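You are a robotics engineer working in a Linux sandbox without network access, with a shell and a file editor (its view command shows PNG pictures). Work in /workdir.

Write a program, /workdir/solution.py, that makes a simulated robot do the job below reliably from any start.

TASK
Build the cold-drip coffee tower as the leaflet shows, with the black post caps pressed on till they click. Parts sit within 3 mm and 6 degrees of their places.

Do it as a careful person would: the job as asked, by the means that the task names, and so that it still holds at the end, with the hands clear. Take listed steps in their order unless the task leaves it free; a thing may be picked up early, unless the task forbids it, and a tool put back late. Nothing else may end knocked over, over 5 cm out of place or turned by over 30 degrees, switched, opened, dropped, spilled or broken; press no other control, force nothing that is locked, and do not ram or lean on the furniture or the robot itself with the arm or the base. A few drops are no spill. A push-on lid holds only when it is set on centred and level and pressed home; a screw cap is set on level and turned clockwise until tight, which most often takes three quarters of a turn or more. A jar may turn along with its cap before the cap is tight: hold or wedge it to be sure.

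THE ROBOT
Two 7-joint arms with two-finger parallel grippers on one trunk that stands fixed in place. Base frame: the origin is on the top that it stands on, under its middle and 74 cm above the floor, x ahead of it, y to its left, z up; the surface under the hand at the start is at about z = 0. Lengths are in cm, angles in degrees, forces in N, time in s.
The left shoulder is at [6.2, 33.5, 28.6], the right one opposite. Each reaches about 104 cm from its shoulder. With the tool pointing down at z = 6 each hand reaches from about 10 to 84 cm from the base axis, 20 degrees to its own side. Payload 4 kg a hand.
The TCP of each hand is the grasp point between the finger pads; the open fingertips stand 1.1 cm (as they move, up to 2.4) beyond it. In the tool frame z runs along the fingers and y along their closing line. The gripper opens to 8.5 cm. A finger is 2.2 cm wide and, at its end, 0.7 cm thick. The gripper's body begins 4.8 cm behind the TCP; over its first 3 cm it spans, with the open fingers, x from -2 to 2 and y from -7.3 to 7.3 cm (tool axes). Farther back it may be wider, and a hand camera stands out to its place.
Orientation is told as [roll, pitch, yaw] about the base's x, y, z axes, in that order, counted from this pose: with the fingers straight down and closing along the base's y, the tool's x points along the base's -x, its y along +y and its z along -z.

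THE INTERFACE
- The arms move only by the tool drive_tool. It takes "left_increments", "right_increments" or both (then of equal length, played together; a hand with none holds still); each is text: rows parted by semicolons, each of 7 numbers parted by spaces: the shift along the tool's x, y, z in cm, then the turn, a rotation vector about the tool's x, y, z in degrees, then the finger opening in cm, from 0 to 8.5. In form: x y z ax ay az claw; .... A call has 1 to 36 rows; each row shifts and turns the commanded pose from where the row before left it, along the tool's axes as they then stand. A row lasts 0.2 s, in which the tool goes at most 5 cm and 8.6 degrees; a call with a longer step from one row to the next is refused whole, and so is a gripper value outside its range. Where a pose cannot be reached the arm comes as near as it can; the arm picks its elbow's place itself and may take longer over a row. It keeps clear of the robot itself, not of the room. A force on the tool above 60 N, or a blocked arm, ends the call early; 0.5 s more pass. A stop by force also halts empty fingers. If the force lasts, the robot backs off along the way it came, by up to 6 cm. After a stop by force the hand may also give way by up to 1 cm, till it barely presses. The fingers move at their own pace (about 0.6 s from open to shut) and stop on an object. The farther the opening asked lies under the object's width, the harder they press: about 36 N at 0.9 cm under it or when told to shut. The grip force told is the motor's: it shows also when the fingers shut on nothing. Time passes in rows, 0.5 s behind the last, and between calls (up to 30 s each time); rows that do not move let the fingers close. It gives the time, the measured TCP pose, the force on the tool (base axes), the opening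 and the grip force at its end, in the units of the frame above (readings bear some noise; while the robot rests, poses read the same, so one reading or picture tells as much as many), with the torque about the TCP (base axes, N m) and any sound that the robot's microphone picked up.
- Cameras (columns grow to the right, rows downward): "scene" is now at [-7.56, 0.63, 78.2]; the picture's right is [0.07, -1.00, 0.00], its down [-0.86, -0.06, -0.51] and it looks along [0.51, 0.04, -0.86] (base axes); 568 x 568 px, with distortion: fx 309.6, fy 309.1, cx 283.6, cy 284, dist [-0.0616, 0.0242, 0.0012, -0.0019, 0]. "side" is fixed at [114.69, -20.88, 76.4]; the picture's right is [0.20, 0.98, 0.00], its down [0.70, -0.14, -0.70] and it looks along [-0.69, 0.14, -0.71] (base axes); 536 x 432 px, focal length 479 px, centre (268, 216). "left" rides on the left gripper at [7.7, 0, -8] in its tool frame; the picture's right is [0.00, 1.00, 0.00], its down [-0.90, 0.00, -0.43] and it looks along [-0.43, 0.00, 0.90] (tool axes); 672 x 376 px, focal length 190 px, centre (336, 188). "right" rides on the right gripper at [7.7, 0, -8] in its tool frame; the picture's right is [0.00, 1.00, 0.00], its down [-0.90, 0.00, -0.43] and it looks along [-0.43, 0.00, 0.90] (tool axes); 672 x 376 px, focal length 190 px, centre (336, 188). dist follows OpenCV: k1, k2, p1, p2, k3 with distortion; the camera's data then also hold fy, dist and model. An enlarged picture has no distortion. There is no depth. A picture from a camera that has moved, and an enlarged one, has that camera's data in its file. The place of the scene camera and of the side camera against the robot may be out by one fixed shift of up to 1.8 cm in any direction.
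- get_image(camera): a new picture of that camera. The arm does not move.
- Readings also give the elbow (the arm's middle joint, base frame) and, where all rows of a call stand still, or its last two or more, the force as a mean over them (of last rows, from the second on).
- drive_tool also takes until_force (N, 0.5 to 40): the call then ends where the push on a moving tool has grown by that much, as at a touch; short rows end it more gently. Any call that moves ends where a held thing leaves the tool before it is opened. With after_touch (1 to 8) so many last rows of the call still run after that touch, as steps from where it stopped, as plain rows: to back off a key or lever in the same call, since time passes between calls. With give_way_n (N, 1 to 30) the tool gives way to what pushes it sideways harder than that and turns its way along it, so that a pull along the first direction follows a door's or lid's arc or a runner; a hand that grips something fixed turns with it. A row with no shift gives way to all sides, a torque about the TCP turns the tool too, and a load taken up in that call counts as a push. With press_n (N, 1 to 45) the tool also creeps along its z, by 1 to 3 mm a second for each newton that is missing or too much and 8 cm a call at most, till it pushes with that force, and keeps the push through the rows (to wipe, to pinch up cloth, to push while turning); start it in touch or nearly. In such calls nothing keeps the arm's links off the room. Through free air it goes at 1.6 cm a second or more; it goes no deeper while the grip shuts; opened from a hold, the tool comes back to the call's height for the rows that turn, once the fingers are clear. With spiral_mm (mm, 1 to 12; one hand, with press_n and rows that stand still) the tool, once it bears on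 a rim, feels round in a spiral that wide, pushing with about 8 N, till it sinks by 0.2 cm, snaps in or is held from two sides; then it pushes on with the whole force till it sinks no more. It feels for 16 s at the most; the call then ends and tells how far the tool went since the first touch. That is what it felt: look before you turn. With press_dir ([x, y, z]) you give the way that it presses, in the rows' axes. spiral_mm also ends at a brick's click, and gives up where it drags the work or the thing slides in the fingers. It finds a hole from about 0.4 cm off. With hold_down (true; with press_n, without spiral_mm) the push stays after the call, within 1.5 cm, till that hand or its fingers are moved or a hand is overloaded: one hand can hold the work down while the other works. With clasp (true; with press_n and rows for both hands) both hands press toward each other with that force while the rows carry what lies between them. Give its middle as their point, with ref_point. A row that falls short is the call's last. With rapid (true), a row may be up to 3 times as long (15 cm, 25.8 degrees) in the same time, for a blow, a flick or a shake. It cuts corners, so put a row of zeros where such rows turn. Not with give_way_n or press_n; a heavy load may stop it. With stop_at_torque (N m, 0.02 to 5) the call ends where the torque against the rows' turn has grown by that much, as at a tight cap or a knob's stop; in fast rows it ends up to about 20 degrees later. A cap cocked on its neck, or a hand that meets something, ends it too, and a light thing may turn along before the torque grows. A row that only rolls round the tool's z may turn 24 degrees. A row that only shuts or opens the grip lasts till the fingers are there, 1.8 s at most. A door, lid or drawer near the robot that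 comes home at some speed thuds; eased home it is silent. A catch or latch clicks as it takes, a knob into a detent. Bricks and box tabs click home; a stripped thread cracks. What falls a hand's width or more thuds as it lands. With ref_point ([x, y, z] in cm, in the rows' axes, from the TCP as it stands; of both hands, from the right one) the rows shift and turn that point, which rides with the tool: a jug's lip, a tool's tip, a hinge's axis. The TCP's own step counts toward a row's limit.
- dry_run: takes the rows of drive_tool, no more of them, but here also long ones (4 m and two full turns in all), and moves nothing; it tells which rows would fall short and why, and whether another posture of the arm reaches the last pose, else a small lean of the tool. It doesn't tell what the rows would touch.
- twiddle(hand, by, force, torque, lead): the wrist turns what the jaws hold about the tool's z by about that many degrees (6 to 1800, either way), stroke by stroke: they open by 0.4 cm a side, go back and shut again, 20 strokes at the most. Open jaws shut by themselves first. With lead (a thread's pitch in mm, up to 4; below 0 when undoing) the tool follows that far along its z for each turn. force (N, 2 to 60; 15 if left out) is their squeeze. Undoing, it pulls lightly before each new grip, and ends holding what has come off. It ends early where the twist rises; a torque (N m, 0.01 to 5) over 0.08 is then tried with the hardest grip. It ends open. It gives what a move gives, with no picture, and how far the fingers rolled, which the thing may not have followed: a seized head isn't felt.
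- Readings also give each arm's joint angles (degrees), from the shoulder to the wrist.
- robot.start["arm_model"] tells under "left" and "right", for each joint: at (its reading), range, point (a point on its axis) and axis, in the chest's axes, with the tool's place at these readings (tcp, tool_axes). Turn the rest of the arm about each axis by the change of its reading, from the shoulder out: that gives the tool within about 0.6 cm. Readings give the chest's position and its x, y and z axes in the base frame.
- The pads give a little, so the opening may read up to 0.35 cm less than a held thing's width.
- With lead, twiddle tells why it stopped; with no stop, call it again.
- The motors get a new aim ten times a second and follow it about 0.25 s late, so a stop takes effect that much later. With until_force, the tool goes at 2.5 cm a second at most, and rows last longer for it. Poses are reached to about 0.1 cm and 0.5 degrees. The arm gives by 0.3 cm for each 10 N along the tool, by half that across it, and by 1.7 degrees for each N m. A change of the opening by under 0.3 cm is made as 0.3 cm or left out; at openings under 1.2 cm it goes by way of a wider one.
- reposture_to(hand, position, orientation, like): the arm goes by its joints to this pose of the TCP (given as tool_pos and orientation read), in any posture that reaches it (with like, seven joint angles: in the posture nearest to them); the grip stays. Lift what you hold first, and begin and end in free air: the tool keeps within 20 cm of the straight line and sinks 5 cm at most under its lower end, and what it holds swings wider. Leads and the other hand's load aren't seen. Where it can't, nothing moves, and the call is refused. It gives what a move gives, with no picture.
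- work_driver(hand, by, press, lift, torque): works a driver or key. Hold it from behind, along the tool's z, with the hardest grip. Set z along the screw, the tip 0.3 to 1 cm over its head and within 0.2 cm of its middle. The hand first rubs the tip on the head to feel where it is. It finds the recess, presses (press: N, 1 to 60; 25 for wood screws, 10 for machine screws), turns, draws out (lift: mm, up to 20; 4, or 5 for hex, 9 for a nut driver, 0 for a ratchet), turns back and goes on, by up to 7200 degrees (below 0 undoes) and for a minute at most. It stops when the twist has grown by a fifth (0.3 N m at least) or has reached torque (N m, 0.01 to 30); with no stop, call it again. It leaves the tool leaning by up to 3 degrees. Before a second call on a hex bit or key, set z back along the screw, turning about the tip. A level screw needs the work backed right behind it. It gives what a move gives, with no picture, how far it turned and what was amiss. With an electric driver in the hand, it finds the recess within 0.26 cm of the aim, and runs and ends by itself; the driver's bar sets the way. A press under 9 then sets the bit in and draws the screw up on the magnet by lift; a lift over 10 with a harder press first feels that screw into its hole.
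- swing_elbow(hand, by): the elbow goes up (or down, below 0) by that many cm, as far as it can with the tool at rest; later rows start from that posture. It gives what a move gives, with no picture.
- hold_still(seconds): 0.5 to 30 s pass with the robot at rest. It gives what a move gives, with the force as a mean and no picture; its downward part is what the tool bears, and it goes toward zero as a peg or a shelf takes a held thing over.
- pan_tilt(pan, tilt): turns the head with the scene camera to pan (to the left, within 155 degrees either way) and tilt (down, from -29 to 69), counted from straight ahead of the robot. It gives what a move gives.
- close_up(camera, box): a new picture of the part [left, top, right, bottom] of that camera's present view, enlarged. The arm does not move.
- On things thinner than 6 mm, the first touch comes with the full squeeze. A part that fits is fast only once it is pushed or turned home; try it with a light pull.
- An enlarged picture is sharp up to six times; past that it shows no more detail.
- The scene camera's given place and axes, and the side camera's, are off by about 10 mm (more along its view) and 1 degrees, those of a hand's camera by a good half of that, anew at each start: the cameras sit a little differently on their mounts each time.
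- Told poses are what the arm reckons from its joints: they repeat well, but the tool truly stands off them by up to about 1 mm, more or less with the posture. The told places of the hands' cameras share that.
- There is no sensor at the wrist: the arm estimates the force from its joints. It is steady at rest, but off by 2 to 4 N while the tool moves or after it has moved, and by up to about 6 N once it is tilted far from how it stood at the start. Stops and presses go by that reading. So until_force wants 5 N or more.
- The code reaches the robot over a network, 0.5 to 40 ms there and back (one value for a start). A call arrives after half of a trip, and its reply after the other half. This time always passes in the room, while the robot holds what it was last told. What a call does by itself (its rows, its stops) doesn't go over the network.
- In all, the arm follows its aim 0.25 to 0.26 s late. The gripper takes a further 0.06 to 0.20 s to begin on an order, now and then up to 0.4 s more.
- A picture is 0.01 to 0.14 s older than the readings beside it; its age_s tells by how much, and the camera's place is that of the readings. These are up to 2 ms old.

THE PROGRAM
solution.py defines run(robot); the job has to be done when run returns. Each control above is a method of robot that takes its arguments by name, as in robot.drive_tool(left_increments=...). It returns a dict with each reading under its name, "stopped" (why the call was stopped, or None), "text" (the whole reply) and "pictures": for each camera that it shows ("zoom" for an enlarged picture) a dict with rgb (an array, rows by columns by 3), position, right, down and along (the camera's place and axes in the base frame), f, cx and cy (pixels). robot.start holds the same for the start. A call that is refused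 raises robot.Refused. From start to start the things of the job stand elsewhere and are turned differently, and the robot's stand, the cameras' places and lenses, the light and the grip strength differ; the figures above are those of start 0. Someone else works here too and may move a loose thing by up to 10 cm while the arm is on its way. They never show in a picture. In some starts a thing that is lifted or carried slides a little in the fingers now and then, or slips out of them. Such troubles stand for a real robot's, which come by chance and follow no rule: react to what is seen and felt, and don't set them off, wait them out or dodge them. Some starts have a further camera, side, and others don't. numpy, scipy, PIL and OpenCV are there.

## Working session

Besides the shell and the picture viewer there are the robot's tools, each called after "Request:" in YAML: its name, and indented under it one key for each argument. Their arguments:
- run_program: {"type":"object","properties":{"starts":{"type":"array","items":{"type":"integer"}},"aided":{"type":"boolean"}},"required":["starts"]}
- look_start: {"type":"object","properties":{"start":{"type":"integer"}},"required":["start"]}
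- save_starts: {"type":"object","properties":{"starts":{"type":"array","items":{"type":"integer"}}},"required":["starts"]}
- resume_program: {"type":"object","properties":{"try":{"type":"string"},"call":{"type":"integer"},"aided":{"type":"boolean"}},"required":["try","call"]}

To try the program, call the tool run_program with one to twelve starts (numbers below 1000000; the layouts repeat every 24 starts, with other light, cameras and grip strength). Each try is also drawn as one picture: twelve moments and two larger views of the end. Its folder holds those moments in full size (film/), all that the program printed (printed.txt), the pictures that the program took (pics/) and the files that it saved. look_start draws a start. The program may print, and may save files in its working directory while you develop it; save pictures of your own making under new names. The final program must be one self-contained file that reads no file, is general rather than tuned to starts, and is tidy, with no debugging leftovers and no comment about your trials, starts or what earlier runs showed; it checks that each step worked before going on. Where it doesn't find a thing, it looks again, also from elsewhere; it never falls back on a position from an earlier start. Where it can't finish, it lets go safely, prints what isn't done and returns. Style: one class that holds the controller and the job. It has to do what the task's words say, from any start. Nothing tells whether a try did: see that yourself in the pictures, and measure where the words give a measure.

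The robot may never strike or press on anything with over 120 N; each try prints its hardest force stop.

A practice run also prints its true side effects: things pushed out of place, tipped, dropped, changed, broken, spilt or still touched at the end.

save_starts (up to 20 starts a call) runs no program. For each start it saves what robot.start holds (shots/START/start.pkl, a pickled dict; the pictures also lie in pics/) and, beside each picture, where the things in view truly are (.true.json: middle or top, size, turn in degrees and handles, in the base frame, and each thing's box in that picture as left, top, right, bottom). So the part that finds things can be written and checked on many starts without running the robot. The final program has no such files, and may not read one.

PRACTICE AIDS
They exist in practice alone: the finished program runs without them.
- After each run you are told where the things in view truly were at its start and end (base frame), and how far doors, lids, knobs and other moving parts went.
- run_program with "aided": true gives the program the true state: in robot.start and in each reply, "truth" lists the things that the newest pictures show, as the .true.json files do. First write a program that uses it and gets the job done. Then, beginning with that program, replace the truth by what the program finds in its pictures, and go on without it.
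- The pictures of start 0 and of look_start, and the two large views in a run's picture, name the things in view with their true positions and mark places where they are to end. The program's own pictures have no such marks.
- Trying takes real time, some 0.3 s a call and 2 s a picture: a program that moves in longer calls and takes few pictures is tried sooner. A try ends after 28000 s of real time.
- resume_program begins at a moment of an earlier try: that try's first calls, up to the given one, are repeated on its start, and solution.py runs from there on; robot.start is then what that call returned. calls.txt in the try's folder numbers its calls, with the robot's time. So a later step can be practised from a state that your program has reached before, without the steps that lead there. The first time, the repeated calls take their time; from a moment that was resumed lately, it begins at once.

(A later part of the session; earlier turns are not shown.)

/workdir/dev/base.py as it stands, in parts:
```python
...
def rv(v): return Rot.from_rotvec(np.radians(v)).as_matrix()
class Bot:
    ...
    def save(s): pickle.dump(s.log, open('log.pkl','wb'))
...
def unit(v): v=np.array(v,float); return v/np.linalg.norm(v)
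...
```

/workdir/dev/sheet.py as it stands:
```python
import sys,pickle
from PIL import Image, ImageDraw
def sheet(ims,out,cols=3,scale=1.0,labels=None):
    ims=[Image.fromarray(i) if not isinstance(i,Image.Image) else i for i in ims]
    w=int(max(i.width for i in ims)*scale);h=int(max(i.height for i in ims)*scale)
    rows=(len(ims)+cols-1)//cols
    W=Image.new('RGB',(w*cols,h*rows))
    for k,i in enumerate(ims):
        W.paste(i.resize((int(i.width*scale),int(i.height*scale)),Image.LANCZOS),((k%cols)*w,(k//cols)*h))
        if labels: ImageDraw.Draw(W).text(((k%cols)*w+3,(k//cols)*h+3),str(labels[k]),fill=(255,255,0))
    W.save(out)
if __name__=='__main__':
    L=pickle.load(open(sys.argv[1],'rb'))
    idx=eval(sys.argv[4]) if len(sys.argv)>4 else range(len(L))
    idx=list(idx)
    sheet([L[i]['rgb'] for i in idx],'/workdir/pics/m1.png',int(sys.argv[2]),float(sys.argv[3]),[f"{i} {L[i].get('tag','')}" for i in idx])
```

Request:
run_program:
  starts: [17]
  aided: true

```text
start 17: the program ran to its end; ended at 391 s after 263 calls; force stops 0; side effects: none; picture: runs/009_start17/film.png
truly, at the start (base frame, cm): coffee tower base middle [42.2, -2.7, 1.3], turned 96.0 degrees; walnut post middle [44.5, -46.0, 7.8], turned 90.0 degrees; brass post middle [38.0, -43.3, 6.6], turned 90.0 degrees; walnut post middle [44.5, -40.5, 7.8], turned 90.0 degrees; brass post middle [38.0, -37.8, 6.6], turned 90.0 degrees; walnut post middle [44.5, -35.0, 7.8], turned 90.0 degrees; brass post middle [38.0, -32.3, 6.6], turned 90.0 degrees; walnut shelf middle [56.8, -40.9, 2.5], turned 90.0 degrees; maple shelf middle [54.2, -30.5, 2.5], turned 150.0 degrees; coffee carafe middle [43.4, 14.0, 5.2], turned -155.0 degrees; brewing cup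 middle [47.0, 25.5, 5.0], turned 90.0 degrees; steel filter middle [53.8, 16.0, 4.8], turned 74.0 degrees; brass dripper middle [58.5, 25.0, 3.5], turned 90.0 degrees; water funnel middle [54.5, 42.8, 4.4], turned 86.0 degrees; funnel lid middle [37.5, 36.3, 2.8], turned -4.0 degrees; post cap middle [45.0, -29.0, 2.3], turned 0.0 degrees
truly, at the end (base frame, cm): coffee tower base middle [42.2, -2.7, 1.3], turned 96.0 degrees; walnut post middle [44.5, -46.0, 7.8], turned 90.0 degrees; brass post middle [38.0, -43.3, 6.6], turned 90.0 degrees; walnut post middle [44.5, -40.5, 7.8], turned 90.0 degrees; brass post middle [38.0, -37.8, 6.6], turned 90.0 degrees; walnut post middle [44.5, -35.0, 7.8], turned 89.0 degrees; brass post middle [38.0, -32.3, 6.6], turned 91.0 degrees; walnut shelf middle [56.8, -40.9, 2.5], turned 90.0 degrees; maple shelf middle [54.2, -30.5, 2.5], turned 150.0 degrees; coffee carafe middle [40.4, 20.5, 5.2], turned -153.0 degrees; brewing cup middle [47.1, 25.5, 5.0], turned 90.0 degrees; steel filter middle [53.7, 16.0, 4.8], turned 74.0 degrees; brass dripper middle [58.5, 25.0, 3.5], turned 90.0 degrees; water funnel middle [54.5, 42.7, 4.4], turned 86.0 degrees; funnel lid middle [37.4, 36.3, 2.8], turned -5.0 degrees; post cap middle [45.1, -29.0, 2.3], turned 1.0 degrees
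repost 31 [-0. 15.  0. 80. -0. 86.  0.] t 7.8 pos [48.02, 32.99, 35.99] o [-0.1, -0.1, -179.9] F [-2.2, -1.8, -1.6] M [0.38, -0.58, -0.03] w 8.51 0.0 q [1.1, 14.7, 1.7, 79.5, -0.4, 85.9, 0.4] el [16.69, 33.29, 69.3]
repost 31 [-0. 15.  0. 80. -0. 86.  0.] t 15.5 pos [47.99, -33.04, 35.96] o [0.0, 0.1, -179.8] F [-2.2, -0.9, -0.2] M [0.15, -0.38, -0.26] w 8.51 0.0 q [1.1, 14.6, 1.8, 79.8, -0.4, 85.6, 0.8] el [16.6, -33.28, 69.3]
carafe t 100.4 pos [43.37, 13.97, 9.65] o [0.1, -0.1, -179.9] F [-1.7, -0.1, 0.0] M [0.05, -0.3, 0.04] w 0.0 22.6 q [24.1, 31.2, -3.7, 108.7, 2.7, 40.3, -29.4] el [26.08, 24.59, 64.61]
cup t 132.4 pos [46.98, 25.54, 9.56] o [0.0, -0.1, -179.9] F [-2.0, 0.7, 1.1] M [-0.06, -0.41, 0.09] w 5.51 27.8 q [10.0, 30.9, -0.2, 109.3, 0.1, 39.9, -10.3] el [27.41, 29.8, 64.71]
filter t 165.7 pos [53.81, 16.02, 9.59] o [0.0, 0.0, 179.9] F [-1.4, -0.5, 0.9] M [0.21, -0.18, -0.02] w 1.25 27.7 q [18.3, 39.7, -1.8, 90.8, 1.5, 49.5, -20.5] el [31.7, 25.11, 60.99]
dripper t 198.0 pos [58.48, 24.98, 6.69] o [0.1, 0.0, 180.0] F [-1.2, -0.4, 2.0] M [0.1, -0.12, 0.03] w 3.99 27.6 q [8.3, 44.7, -0.3, 86.9, 0.2, 48.4, -8.6] el [35.41, 29.29, 58.5]
funnel t 230.8 pos [54.49, 42.79, 9.23] o [-0.1, 0.1, -179.8] F [-1.0, 0.1, -0.3] M [0.16, -0.15, 0.02] w 5.87 28.1 q [-10.4, 38.6, 1.7, 94.0, -1.4, 47.3, 12.5] el [31.7, 38.3, 61.51]
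lid t 265.1 pos [37.56, 36.27, 5.5] o [-0.3, 0.3, -179.9] F [-0.6, -1.9, -0.1] M [0.35, -0.13, 0.05] w 1.75 28.4 q [-6.0, 28.2, -0.1, 130.0, 0.7, 21.4, 5.2] el [25.72, 35.59, 65.6]
cap t 300.4 pos [44.96, -28.95, 4.52] o [-0.3, -0.2, 179.9] F [-1.2, -0.5, 0.8] M [0.06, -0.17, -0.16] w 1.82 27.7 q [6.1, 35.0, 0.8, 116.2, -1.5, 29.0, -4.2] el [30.11, -30.99, 63.0]
wpost t 333.7 pos [44.49, -34.97, 12.44] o [-0.3, 0.0, -90.2] F [0.0, -2.1, 1.0] M [0.51, -0.08, -0.04] w 1.85 27.4 q [-8.4, 25.2, -7.0, 113.0, 4.5, 42.3, 88.4] el [23.59, -36.09, 66.7]
bpost t 364.9 pos [38.08, -32.2, 10.97] o [0.3, -0.2, 179.9] F [-0.4, -0.1, -0.8] M [0.17, -0.21, 0.05] w 2.01 27.4 q [1.0, 20.4, -0.6, 125.7, 0.8, 34.1, -2.3] el [20.71, -33.29, 68.01]
```

```bash
cd /workdir; python3 -c "
import pickle
L=pickle.load(open('runs/009_start17/log.pkl','rb'))
print([(i,p['tag']) for i,p in enumerate(L)])"; python3 dev/sheet.py runs/009_start17/log.pkl 3 0.95 "[22,26,30,34,38,42,46,47,48,54,55,56]"
```

```text
[(0, 'base'), (1, 'base'), (2, 'base'), (3, 'base'), (4, 'base'), (5, 'base'), (6, 'base'), (7, 'base'), (8, 'base'), (9, 'base'), (10, 'base'), (11, 'base'), (12, 'base'), (13, 'base'), (14, 'base'), (15, 'base'), (16, 'carafe own'), (17, 'carafe own'), (18, 'carafe'), (19, 'carafe'), (20, 'cup own'), (21, 'cup own'), (22, 'cup'), (23, 'cup'), (24, 'filter own'), (25, 'filter own'), (26, 'filter'), (27, 'filter'), (28, 'dripper own'), (29, 'dripper own'), (30, 'dripper'), (31, 'dripper'), (32, 'funnel own'), (33, 'funnel own'), (34, 'funnel'), (35, 'funnel'), (36, 'lid own'), (37, 'lid own'), (38, 'lid'), (39, 'lid'), (40, 'cap own'), (41, 'cap own'), (42, 'cap'), (43, 'cap'), (44, 'wpost own'), (45, 'wpost own'), (46, 'wpost'), (47, 'wpost'), (48, 'wpost'), (49, 'wpost'), (50, 'wpost'), (51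, 'wpost'), (52, 'bpost own'), (53, 'bpost own'), (54, 'bpost'), (55, 'bpost'), (56, 'bpost'), (57, 'bpost'), (58, 'bpost'), (59, 'bpost')]
```

View /workdir/pics/m1.png

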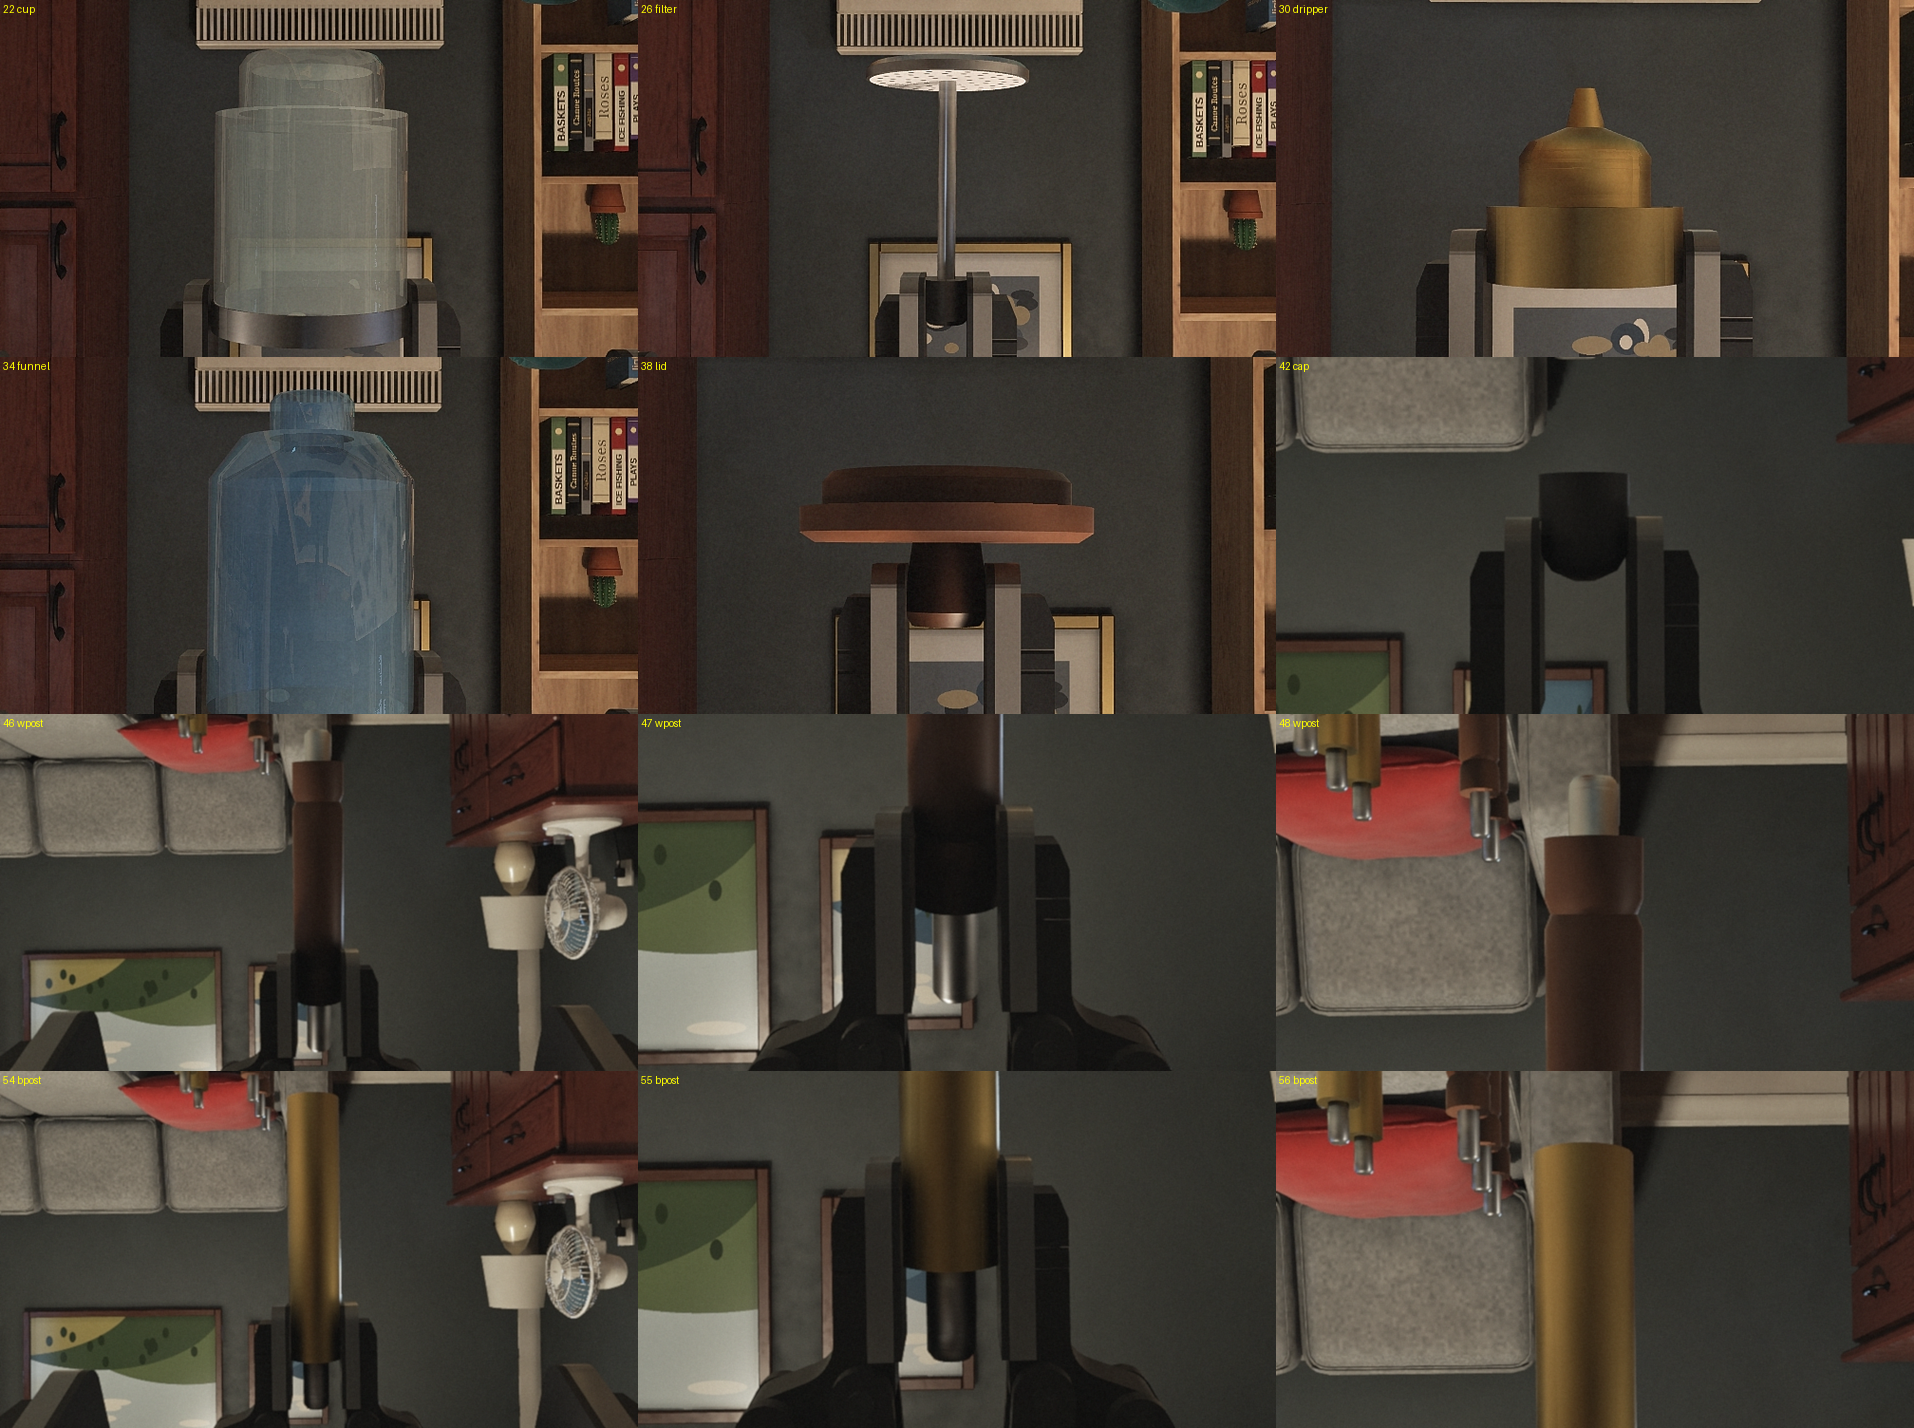

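```bash
cd /workdir; python3 dev/sheet.py runs/009_start17/log.pkl 3 0.95 "[20,21,25,29,32,33,37,41,44,45,53,16]"
```

```text
(no output)
```

View /workdir/pics/m1.png

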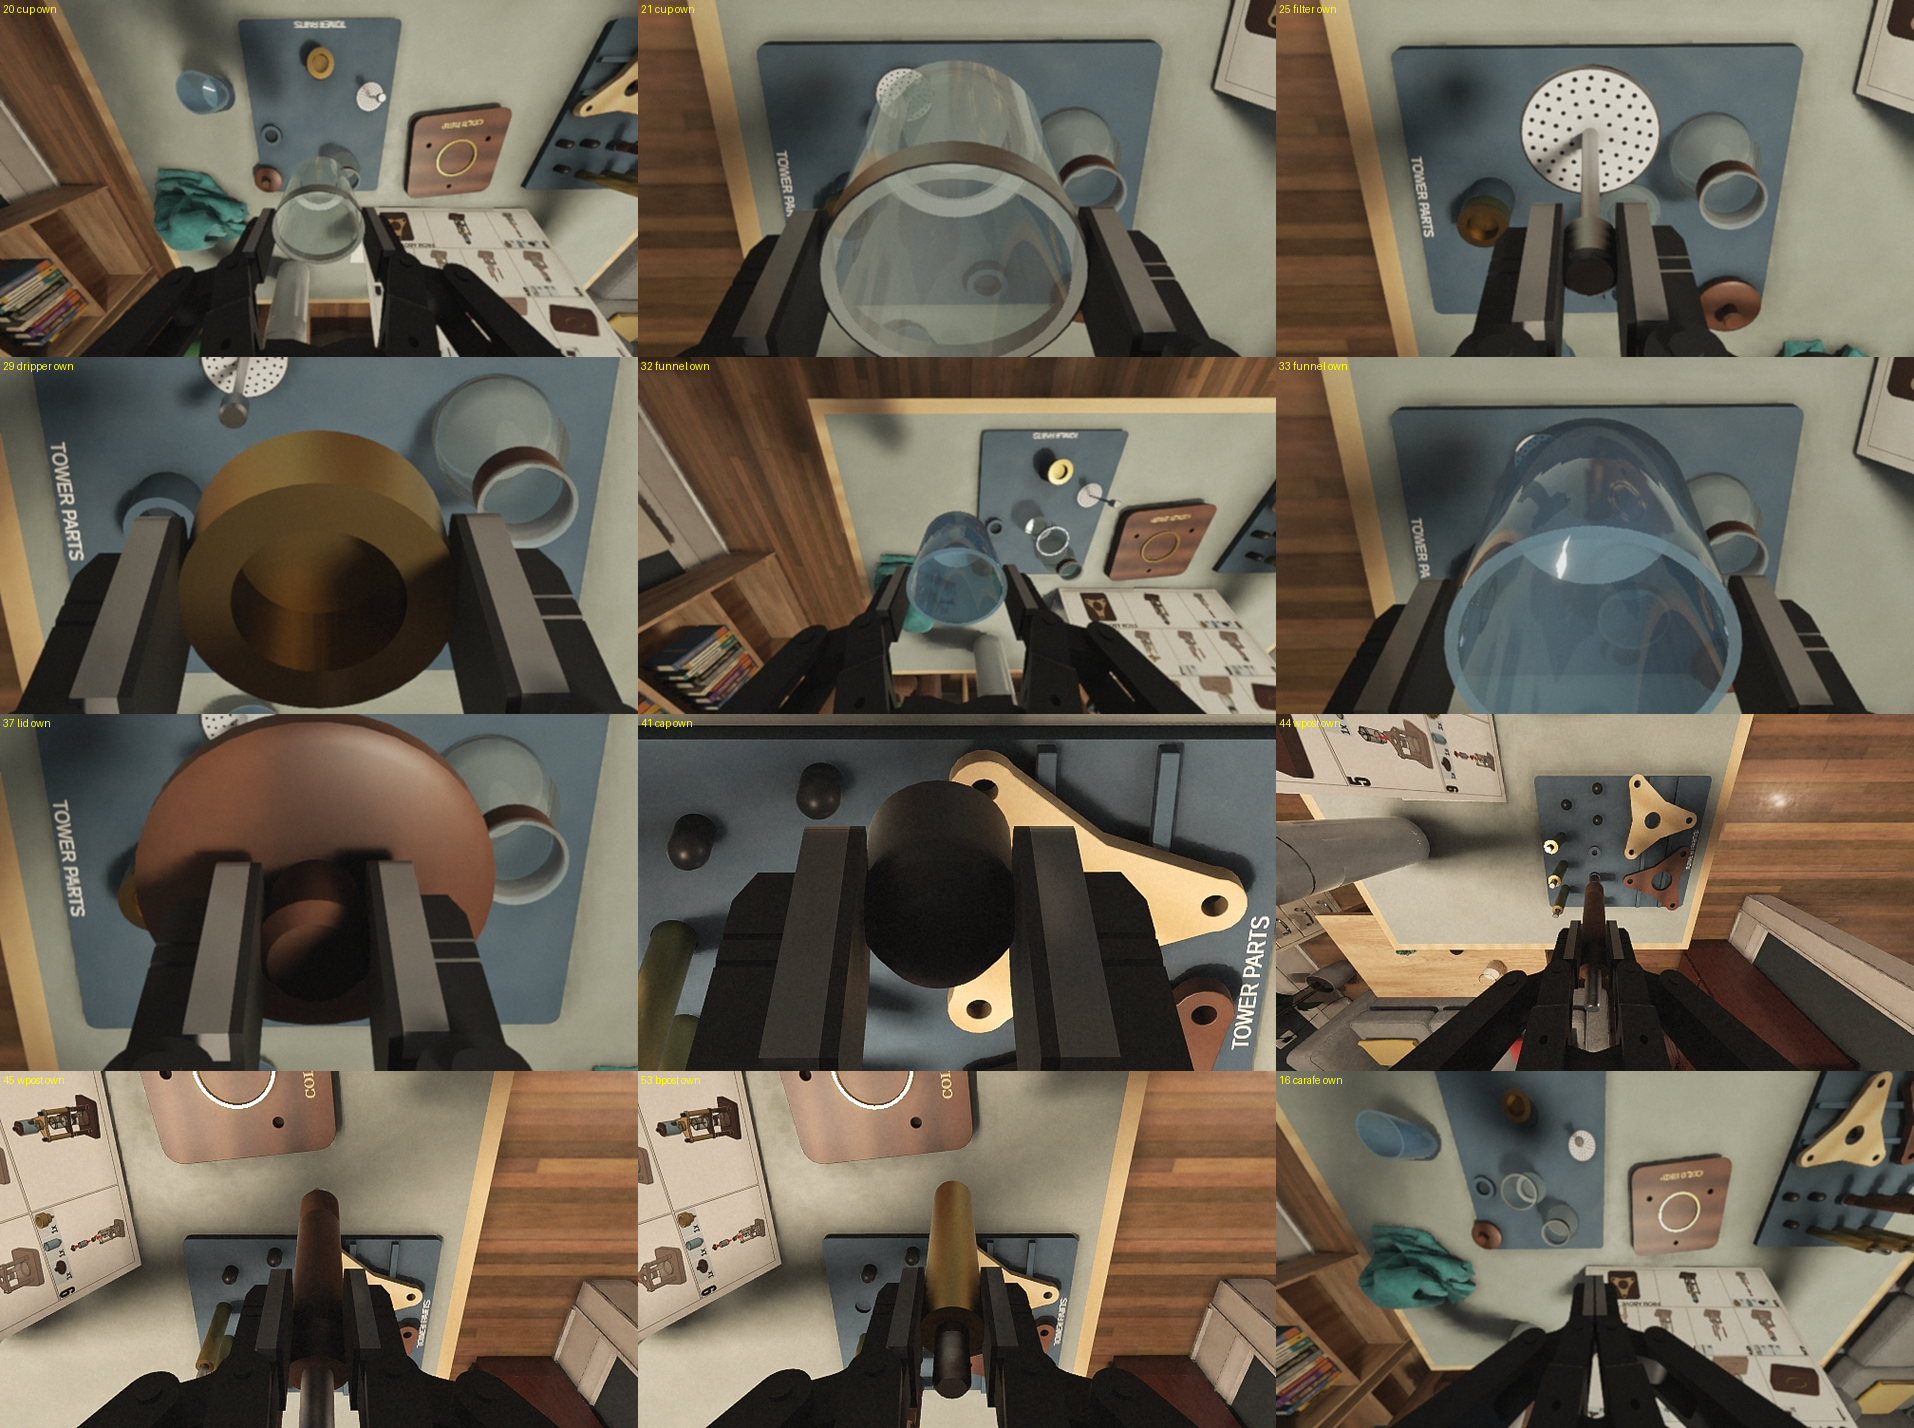

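```bash
cd /workdir && cat > dev/rect.py <<'EOF'
import numpy as np, cv2, pickle
from PIL import Image, ImageDraw
def rect(p, O, ex, ey, ext, ppc=60, grid=1.0, gain=1.0):
    "picture of the plane O + a*ex + b*ey; ext=(a0,a1,b0,b1); b up"
    a=np.arange(ext[0],ext[1],1/ppc); b=np.arange(ext[3],ext[2],-1/ppc)
    A,B=np.meshgrid(a,b)
    d=np.array(O)+A[...,None]*ex+B[...,None]*ey-p['position']
    z=d@p['along']; u=p['cx']-.5+p['f']*(d@p['right'])/z; v=p['cy']-.5+p['f']*(d@p['down'])/z
    im=cv2.remap(p['rgb'],u.astype('f4'),v.astype('f4'),cv2.INTER_CUBIC)
    im=(255*(im/255.)**(1/gain)).astype('u1')
    im=Image.fromarray(im); D=ImageDraw.Draw(im,'RGBA')
    if grid:
        for x in np.arange(np.ceil(ext[0]/grid)*grid,ext[1],grid):
            D.line([((x-ext[0])*ppc,0),((x-ext[0])*ppc,im.height)],fill=(0,255,0,70)); D.text(((x-ext[0])*ppc+1,0),'%g'%x,fill=(255,255,0))
        for y in np.arange(np.ceil(ext[2]/grid)*grid,ext[3],grid):
            D.line([(0,(ext[3]-y)*ppc),(im.width,(ext[3]-y)*ppc)],fill=(0,255,0,70)); D.text((0,(ext[3]-y)*ppc),'%g'%y,fill=(255,255,0))
    return im
EOF
python3 - <<'EOF'
import sys; sys.path.insert(0,'/workdir/dev')
from rect import *; from sheet import sheet
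L=pickle.load(open('/workdir/runs/009_start17/log.pkl','rb'))
a=np.radians(6); ex=np.array([np.cos(a),np.sin(a),0]); ey=np.array([-np.sin(a),np.cos(a),0])
ims=[rect(L[i],[42.2,-2.7,2.6],ex,ey,(-10,10,-10,10),44) for i in (8,11)]
L=pickle.load(open('/workdir/runs/007_start17/log.pkl','rb'))
ims+=[rect(L[40],[56.8,-40.9,3],np.eye(3)[0],np.eye(3)[1],(-8.5,8.5,-8.5,8.5),52,gain=1.5),rect(L[42],[54.2,-30.5,3],np.eye(3)[0],np.eye(3)[1],(-8.5,8.5,-8.5,8.5),52)]
sheet(ims,'/workdir/pics/m1.png',2)
EOF
```

```text
(no output)
```

View /workdir/pics/m1.png

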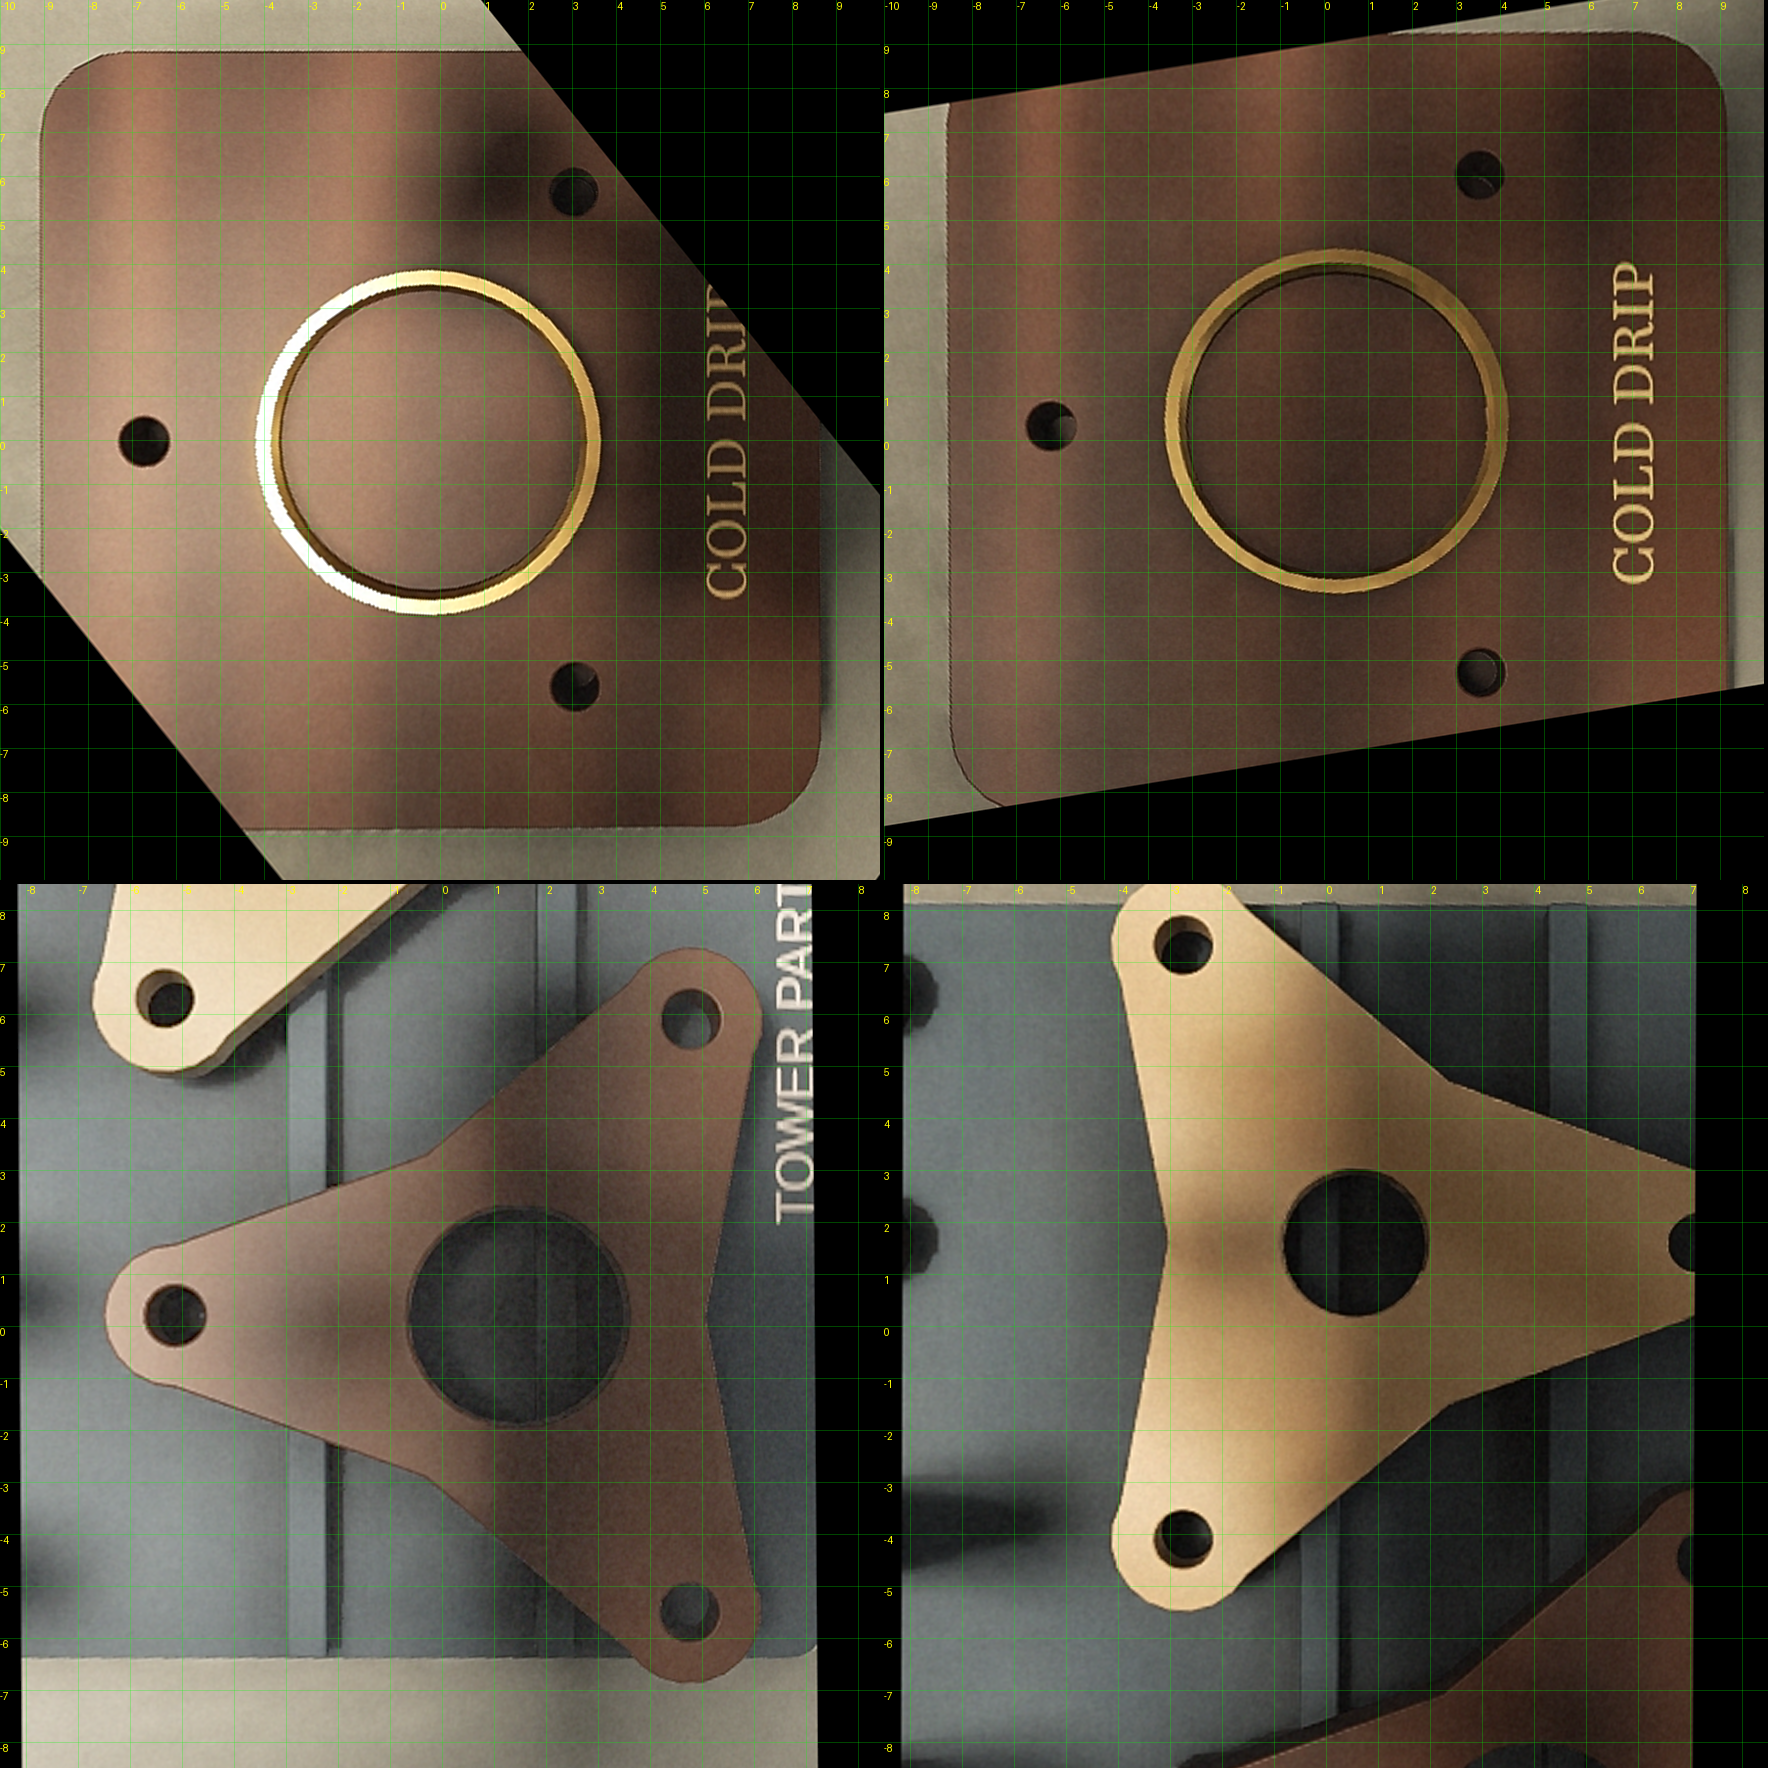

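```bash
cd /workdir && cat > dev/meas.py <<'EOF'
import numpy as np, cv2, pickle
from scipy.optimize import least_squares
from scipy.spatial.transform import Rotation as Rot
from base import *
def circle(r,h,n,c=(0,0)):
    a=(np.arange(n)+.5)*2*np.pi/n
    return np.c_[c[0]+r*np.cos(a),c[1]+r*np.sin(a),np.full(n,h)], np.c_[-np.sin(a),np.cos(a),np.zeros(n)]
def line(p,q,n):
    p,q=np.array(p,float),np.array(q,float); s=((np.arange(n)+.5)/n)[:,None]
    return p+s*(q-p), np.tile(unit(q-p),(n,1))
def cam(p,d):
    "camera corrected by mount error d (cm, deg; tool axes)"
    Rt=p['tool'][1]; Rc=np.array([p['right'],p['down'],p['along']])
    return p['position']+Rt@d[:3], Rc@(Rt@rv(d[3:6])@Rt.T).T
def corrected(p,d):
    C,R=cam(p,d); q=dict(p); q.update(position=C,right=R[0],down=R[1],along=R[2]); return q
def pr(p,d,X):
    C,R=cam(p,d); x=(X-C)@R.T
    return np.c_[p['cx']-.5+p['f']*x[:,0]/x[:,2],p['cy']-.5+p['f']*x[:,1]/x[:,2]]
def edges(p,u,n,W,sig):
    if 'sm' not in p: p['sm']=cv2.GaussianBlur(p['rgb'].astype('f4'),(0,0),0.8)
    s=np.arange(-W-1,W+2); t=np.c_[-n[:,1],n[:,0]]
    pro=0
    for k in (-2,-1,0,1,2):
        q=u[:,None]+s[None,:,None]*n[:,None]+k*t[:,None]
        pro=pro+cv2.remap(p['sm'],q[...,0].astype('f4'),q[...,1].astype('f4'),cv2.INTER_LINEAR,borderMode=cv2.BORDER_REPLICATE)/5
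    g=np.linalg.norm(pro[:,2:]-pro[:,:-2],axis=2)/2; s=s[1:-1]
    pk=np.zeros(g.shape,bool); pk[:,1:-1]=(g[:,1:-1]>g[:,:-2])&(g[:,1:-1]>=g[:,2:])&(g[:,1:-1]>2.0)
    sc=np.where(pk,g/(g+10)*np.exp(-.5*(s/sig)**2),0); i=np.clip(sc.argmax(1),1,len(s)-2); r=np.arange(len(u))
    a,b,c=g[r,i-1],g[r,i],g[r,i+1]
    off=s[i]+np.clip(.5*(a-c)/np.minimum(a-2*b+c,-1e-6),-1,1)
    ok=(sc.max(1)>0)&(u[:,0]>3)&(u[:,1]>3)&(u[:,0]<p['rgb'].shape[1]-4)&(u[:,1]<p['rgb'].shape[0]-4)
    return off,ok
def solve(views,gen,x0,prior,Ws=(25,20,12,8,5,4,3,3),verbose=True):
    "gen(x,k)->(X,T,d)"
    x=np.array(x0,float); x0=x.copy()
    for W in Ws:
        obs=[]
        for k,p in enumerate(views):
            X,T,d=gen(x,k); u=pr(p,d,X); t=pr(p,d,X+.01*T)-u; t/=np.linalg.norm(t,axis=1)[:,None]; n=np.c_[-t[:,1],t[:,0]]
            off,ok=edges(p,u,n,W,W/1.5); obs.append((u+off[:,None]*n,n,ok))
        def res(x):
            out=[]
            for k,p in enumerate(views):
                X,T,d=gen(x,k); e,n,ok=obs[k]; out.append(((pr(p,d,X)-e)*n).sum(1)[ok])
            return np.concatenate(out+[(x-x0)/prior])
        r=least_squares(res,x,loss='cauchy',f_scale=max(.5,W/5),x_scale=np.minimum(prior,1),max_nfev=15); x=r.x
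    if verbose: print('n',len(r.fun),'median |res| px',np.median(np.abs(r.fun)))
    return x
def overlay(p,d,X,scale=1):
    im=cv2.resize(p['rgb'],None,fx=scale,fy=scale,interpolation=cv2.INTER_CUBIC).copy()
    for u in (pr(p,d,X)+.5)*scale-.5:
        if np.all(np.abs(u)<5000): cv2.circle(im,(int(round(u[0]*16)),int(round(u[1]*16))),12,(0,255,0),-1,cv2.LINE_AA,4)
    return im
EOF
cat > dev/m_base.py <<'EOF'
from meas import *; from sheet import sheet
np.set_printoptions(precision=3,suppress=True,linewidth=160)
L=pickle.load(open('/workdir/runs/009_start17/log.pkl','rb'))
def model(H,Rh,rh,ro,ri,Hr,half):
    c=[circle(rh,H,24,(Rh*np.cos(a),Rh*np.sin(a))) for a in np.radians([60,180,300])]+[circle(ro,Hr,60),circle(ri,Hr,60)]
    for k in range(4):
        R=rv([0,0,90*k]); X,T=line([half,-6.5,H],[half,6.5,H],20); c.append((X@R.T,T@R.T))
    return np.vstack([a for a,b in c]),np.vstack([b for a,b in c])
for name,V in (('left',L[:8]),('right',L[8:16])):
  for per in (0,1):
    def gen(x,k):
        X,T=model(*x[9:16]); R=rv([0,0,x[8]]); 
        return X@R.T+[x[6],x[7],0]+(x[16+3*k:19+3*k] if per else 0),T@R.T,x[:6]
    x=solve(V,gen,([0]*6+[42.2,-2.7,6,2.2,6.6,.57,3.9,3.55,2.6,9] if not per else list(x))+[0]*24*per,np.array([2]*3+[3]*3+[5,5,9,1,1,1,1,1,1,1]+[.005]*24*per),Ws=(25,20,12,8,5,4,3,3) if not per else (4,3,3))
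    print(name,'cam',x[:6],'pose',x[6:9],'H,Rh,rh,ro,ri,Hr,half',x[9:16]); 
    if per: print(x[16:].reshape(-1,3))
    else: np.save(f'/workdir/dev/cal17_{name}.npy',x[:6])
sheet([overlay(p,x[:6],gen(x,k)[0]) for k,p in enumerate(V[:6])],'/workdir/pics/m1.png',3)
EOF
cd dev; time python3 m_base.py
```

```text
n 1946 median |res| px 0.20360675468969935
left cam [-0.32   0.018  0.503 -0.383  0.467  0.254] pose [42.258 -2.879  6.472] H,Rh,rh,ro,ri,Hr,half [2.157 6.584 0.555 3.9   3.568 2.582 8.967]
n 1969 median |res| px 0.1452275940148113
left cam [-0.313  0.023  0.334 -0.415  0.476  0.439] pose [42.256 -2.879  6.288] H,Rh,rh,ro,ri,Hr,half [2.274 6.597 0.557 3.908 3.574 2.7   8.986]
[[ 0.001 -0.002 -0.   ]
 [-0.017  0.001  0.001]
 [ 0.02  -0.016  0.   ]
 [ 0.002 -0.    -0.002]
 [-0.002  0.001 -0.   ]
 [-0.001 -0.    -0.038]
 [-0.001  0.046  0.016]
 [ 0.001  0.     0.001]]
n 1982 median |res| px 0.17871858865340315
right cam [ 0.213  0.004 -0.035 -0.365  0.346 -0.219] pose [42.319 -2.652  6.4  ] H,Rh,rh,ro,ri,Hr,half [2.179 6.61  0.567 3.909 3.591 2.59  9.001]
n 2006 median |res| px 0.13081313683931656
right cam [ 0.191 -0.021 -0.006 -0.408  0.352 -0.228] pose [42.308 -2.653  6.405] H,Rh,rh,ro,ri,Hr,half [2.252 6.585 0.565 3.895 3.578 2.657 8.966]
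[[-0.002  0.01   0.001]
 [-0.    -0.012 -0.   ]
 [ 0.004  0.008 -0.   ]
 [ 0.025 -0.001  0.   ]
 [ 0.024 -0.     0.   ]
 [ 0.    -0.001 -0.073]
 [-0.002  0.001 -0.001]
 [ 0.022 -0.    -0.   ]]
real	0m21.886s
user	0m27.456s
sys	0m0.333s
```

View /workdir/pics/m1.png

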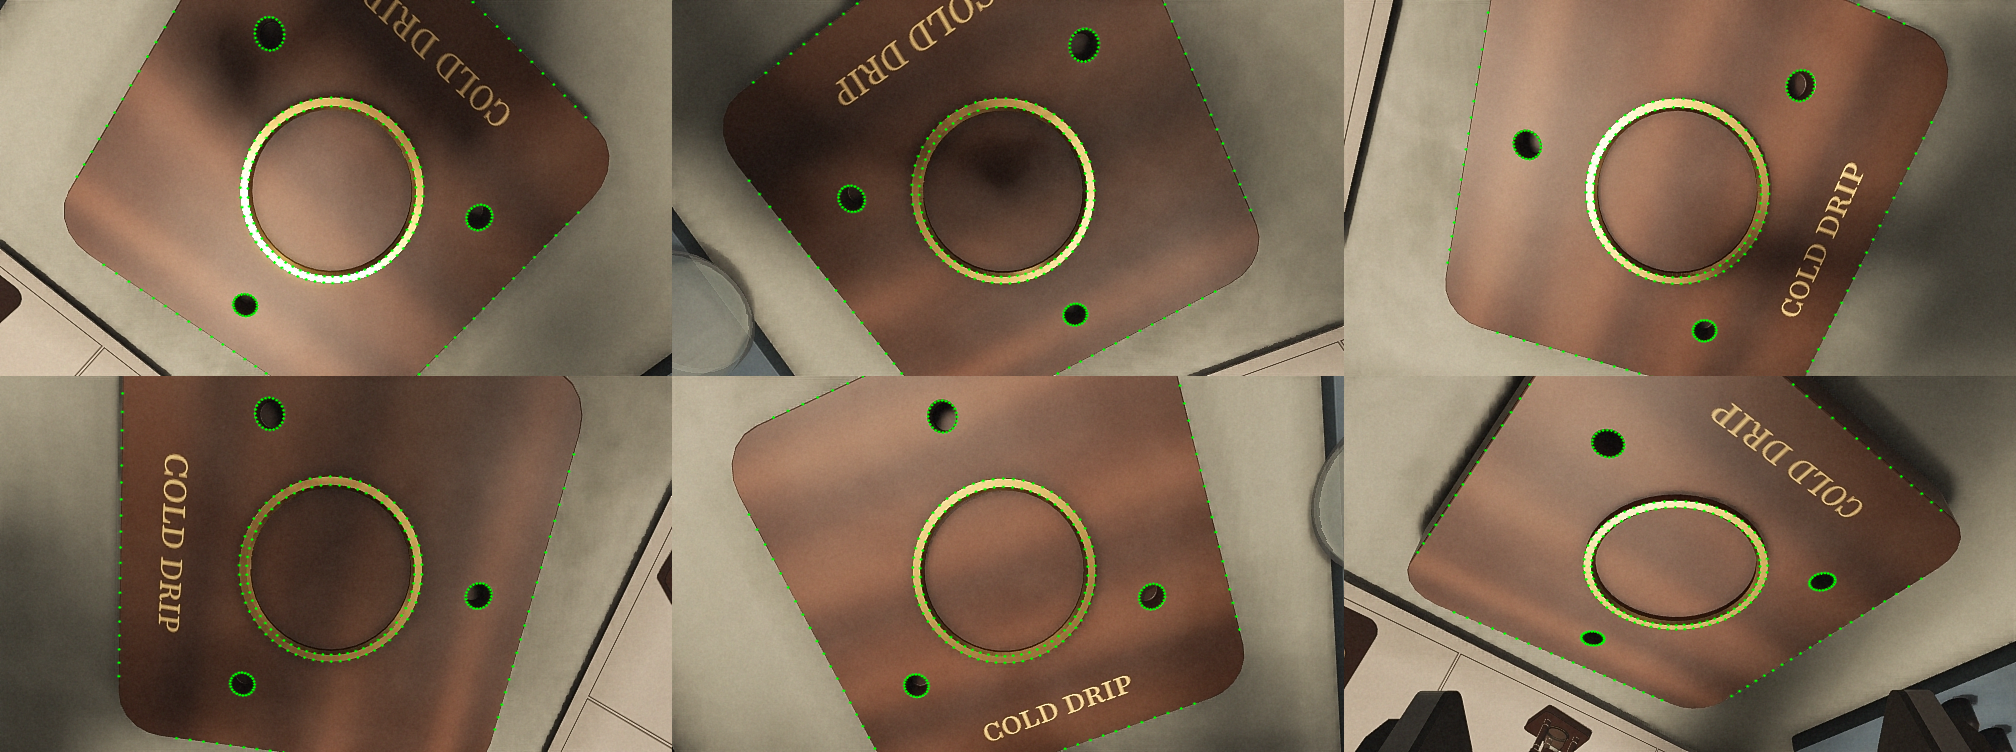

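```bash
cd /workdir/dev && cat > m_prof.py <<'EOF'
from meas import *; from sheet import sheet; from rect import rect
import sys
L=pickle.load(open('/workdir/runs/009_start17/log.pkl','rb'))
cal={h:np.load(f'cal17_{h}.npy') for h in ('left','right')}
def side(i,own,z0,ext,ppc,gain=1.4):
    p=corrected(L[i],cal[L[i]['cam']]); tcp,Rt=L[own]['tool']
    s=1 if L[own]['cam']=='left' else -1
    O=tcp+Rt[:,2]*z0+[0,-0.2*s*-1*-1*0,0]+np.array([0.06,0.23,0])*s
    return rect(p,O,np.array([1.0,0,0]),-Rt[:,2],ext,ppc,grid=.5,gain=gain)
if sys.argv[1]=='a':
    ims=[side(22,21,9.5-1.2,(-3.5,3.5,-.7,8.3),100),side(26,25,9.6-1.2,(-3.5,3.5,-.7,8.3),100),side(34,33,9.2,(-3.5,3.5,-.2,8.8),100)]
    sheet(ims,'/workdir/pics/m1.png',3)
    ims=[side(30,29,6.6-1.5,(-3.2,3.2,-.5,4.5),140),side(38,37,5.5-1.2,(-3.2,3.2,-.5,4.5),140),side(42,41,4.4-1.2,(-3.2,3.2,-.5,4.5),140,2),side(35,33,9.2,(-3.2,3.2,-.5,4.5),140)]
    sheet(ims,'/workdir/pics/m2.png',2)
    ims=[side(48,45,12.5-1.3,(-1.5,1.5,-.5,6),140),side(47,45,12.5-1.3,(-1.5,1.5,7.5,14),140,2),side(56,53,11-.6,(-1.5,1.5,-.5,6),140),side(55,53,11-.6,(-1.5,1.5,7.5,14),140,2)]
    sheet(ims,'/workdir/pics/m3.png',4)
EOF
python3 m_prof.py a
```

```text
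(no output)
```

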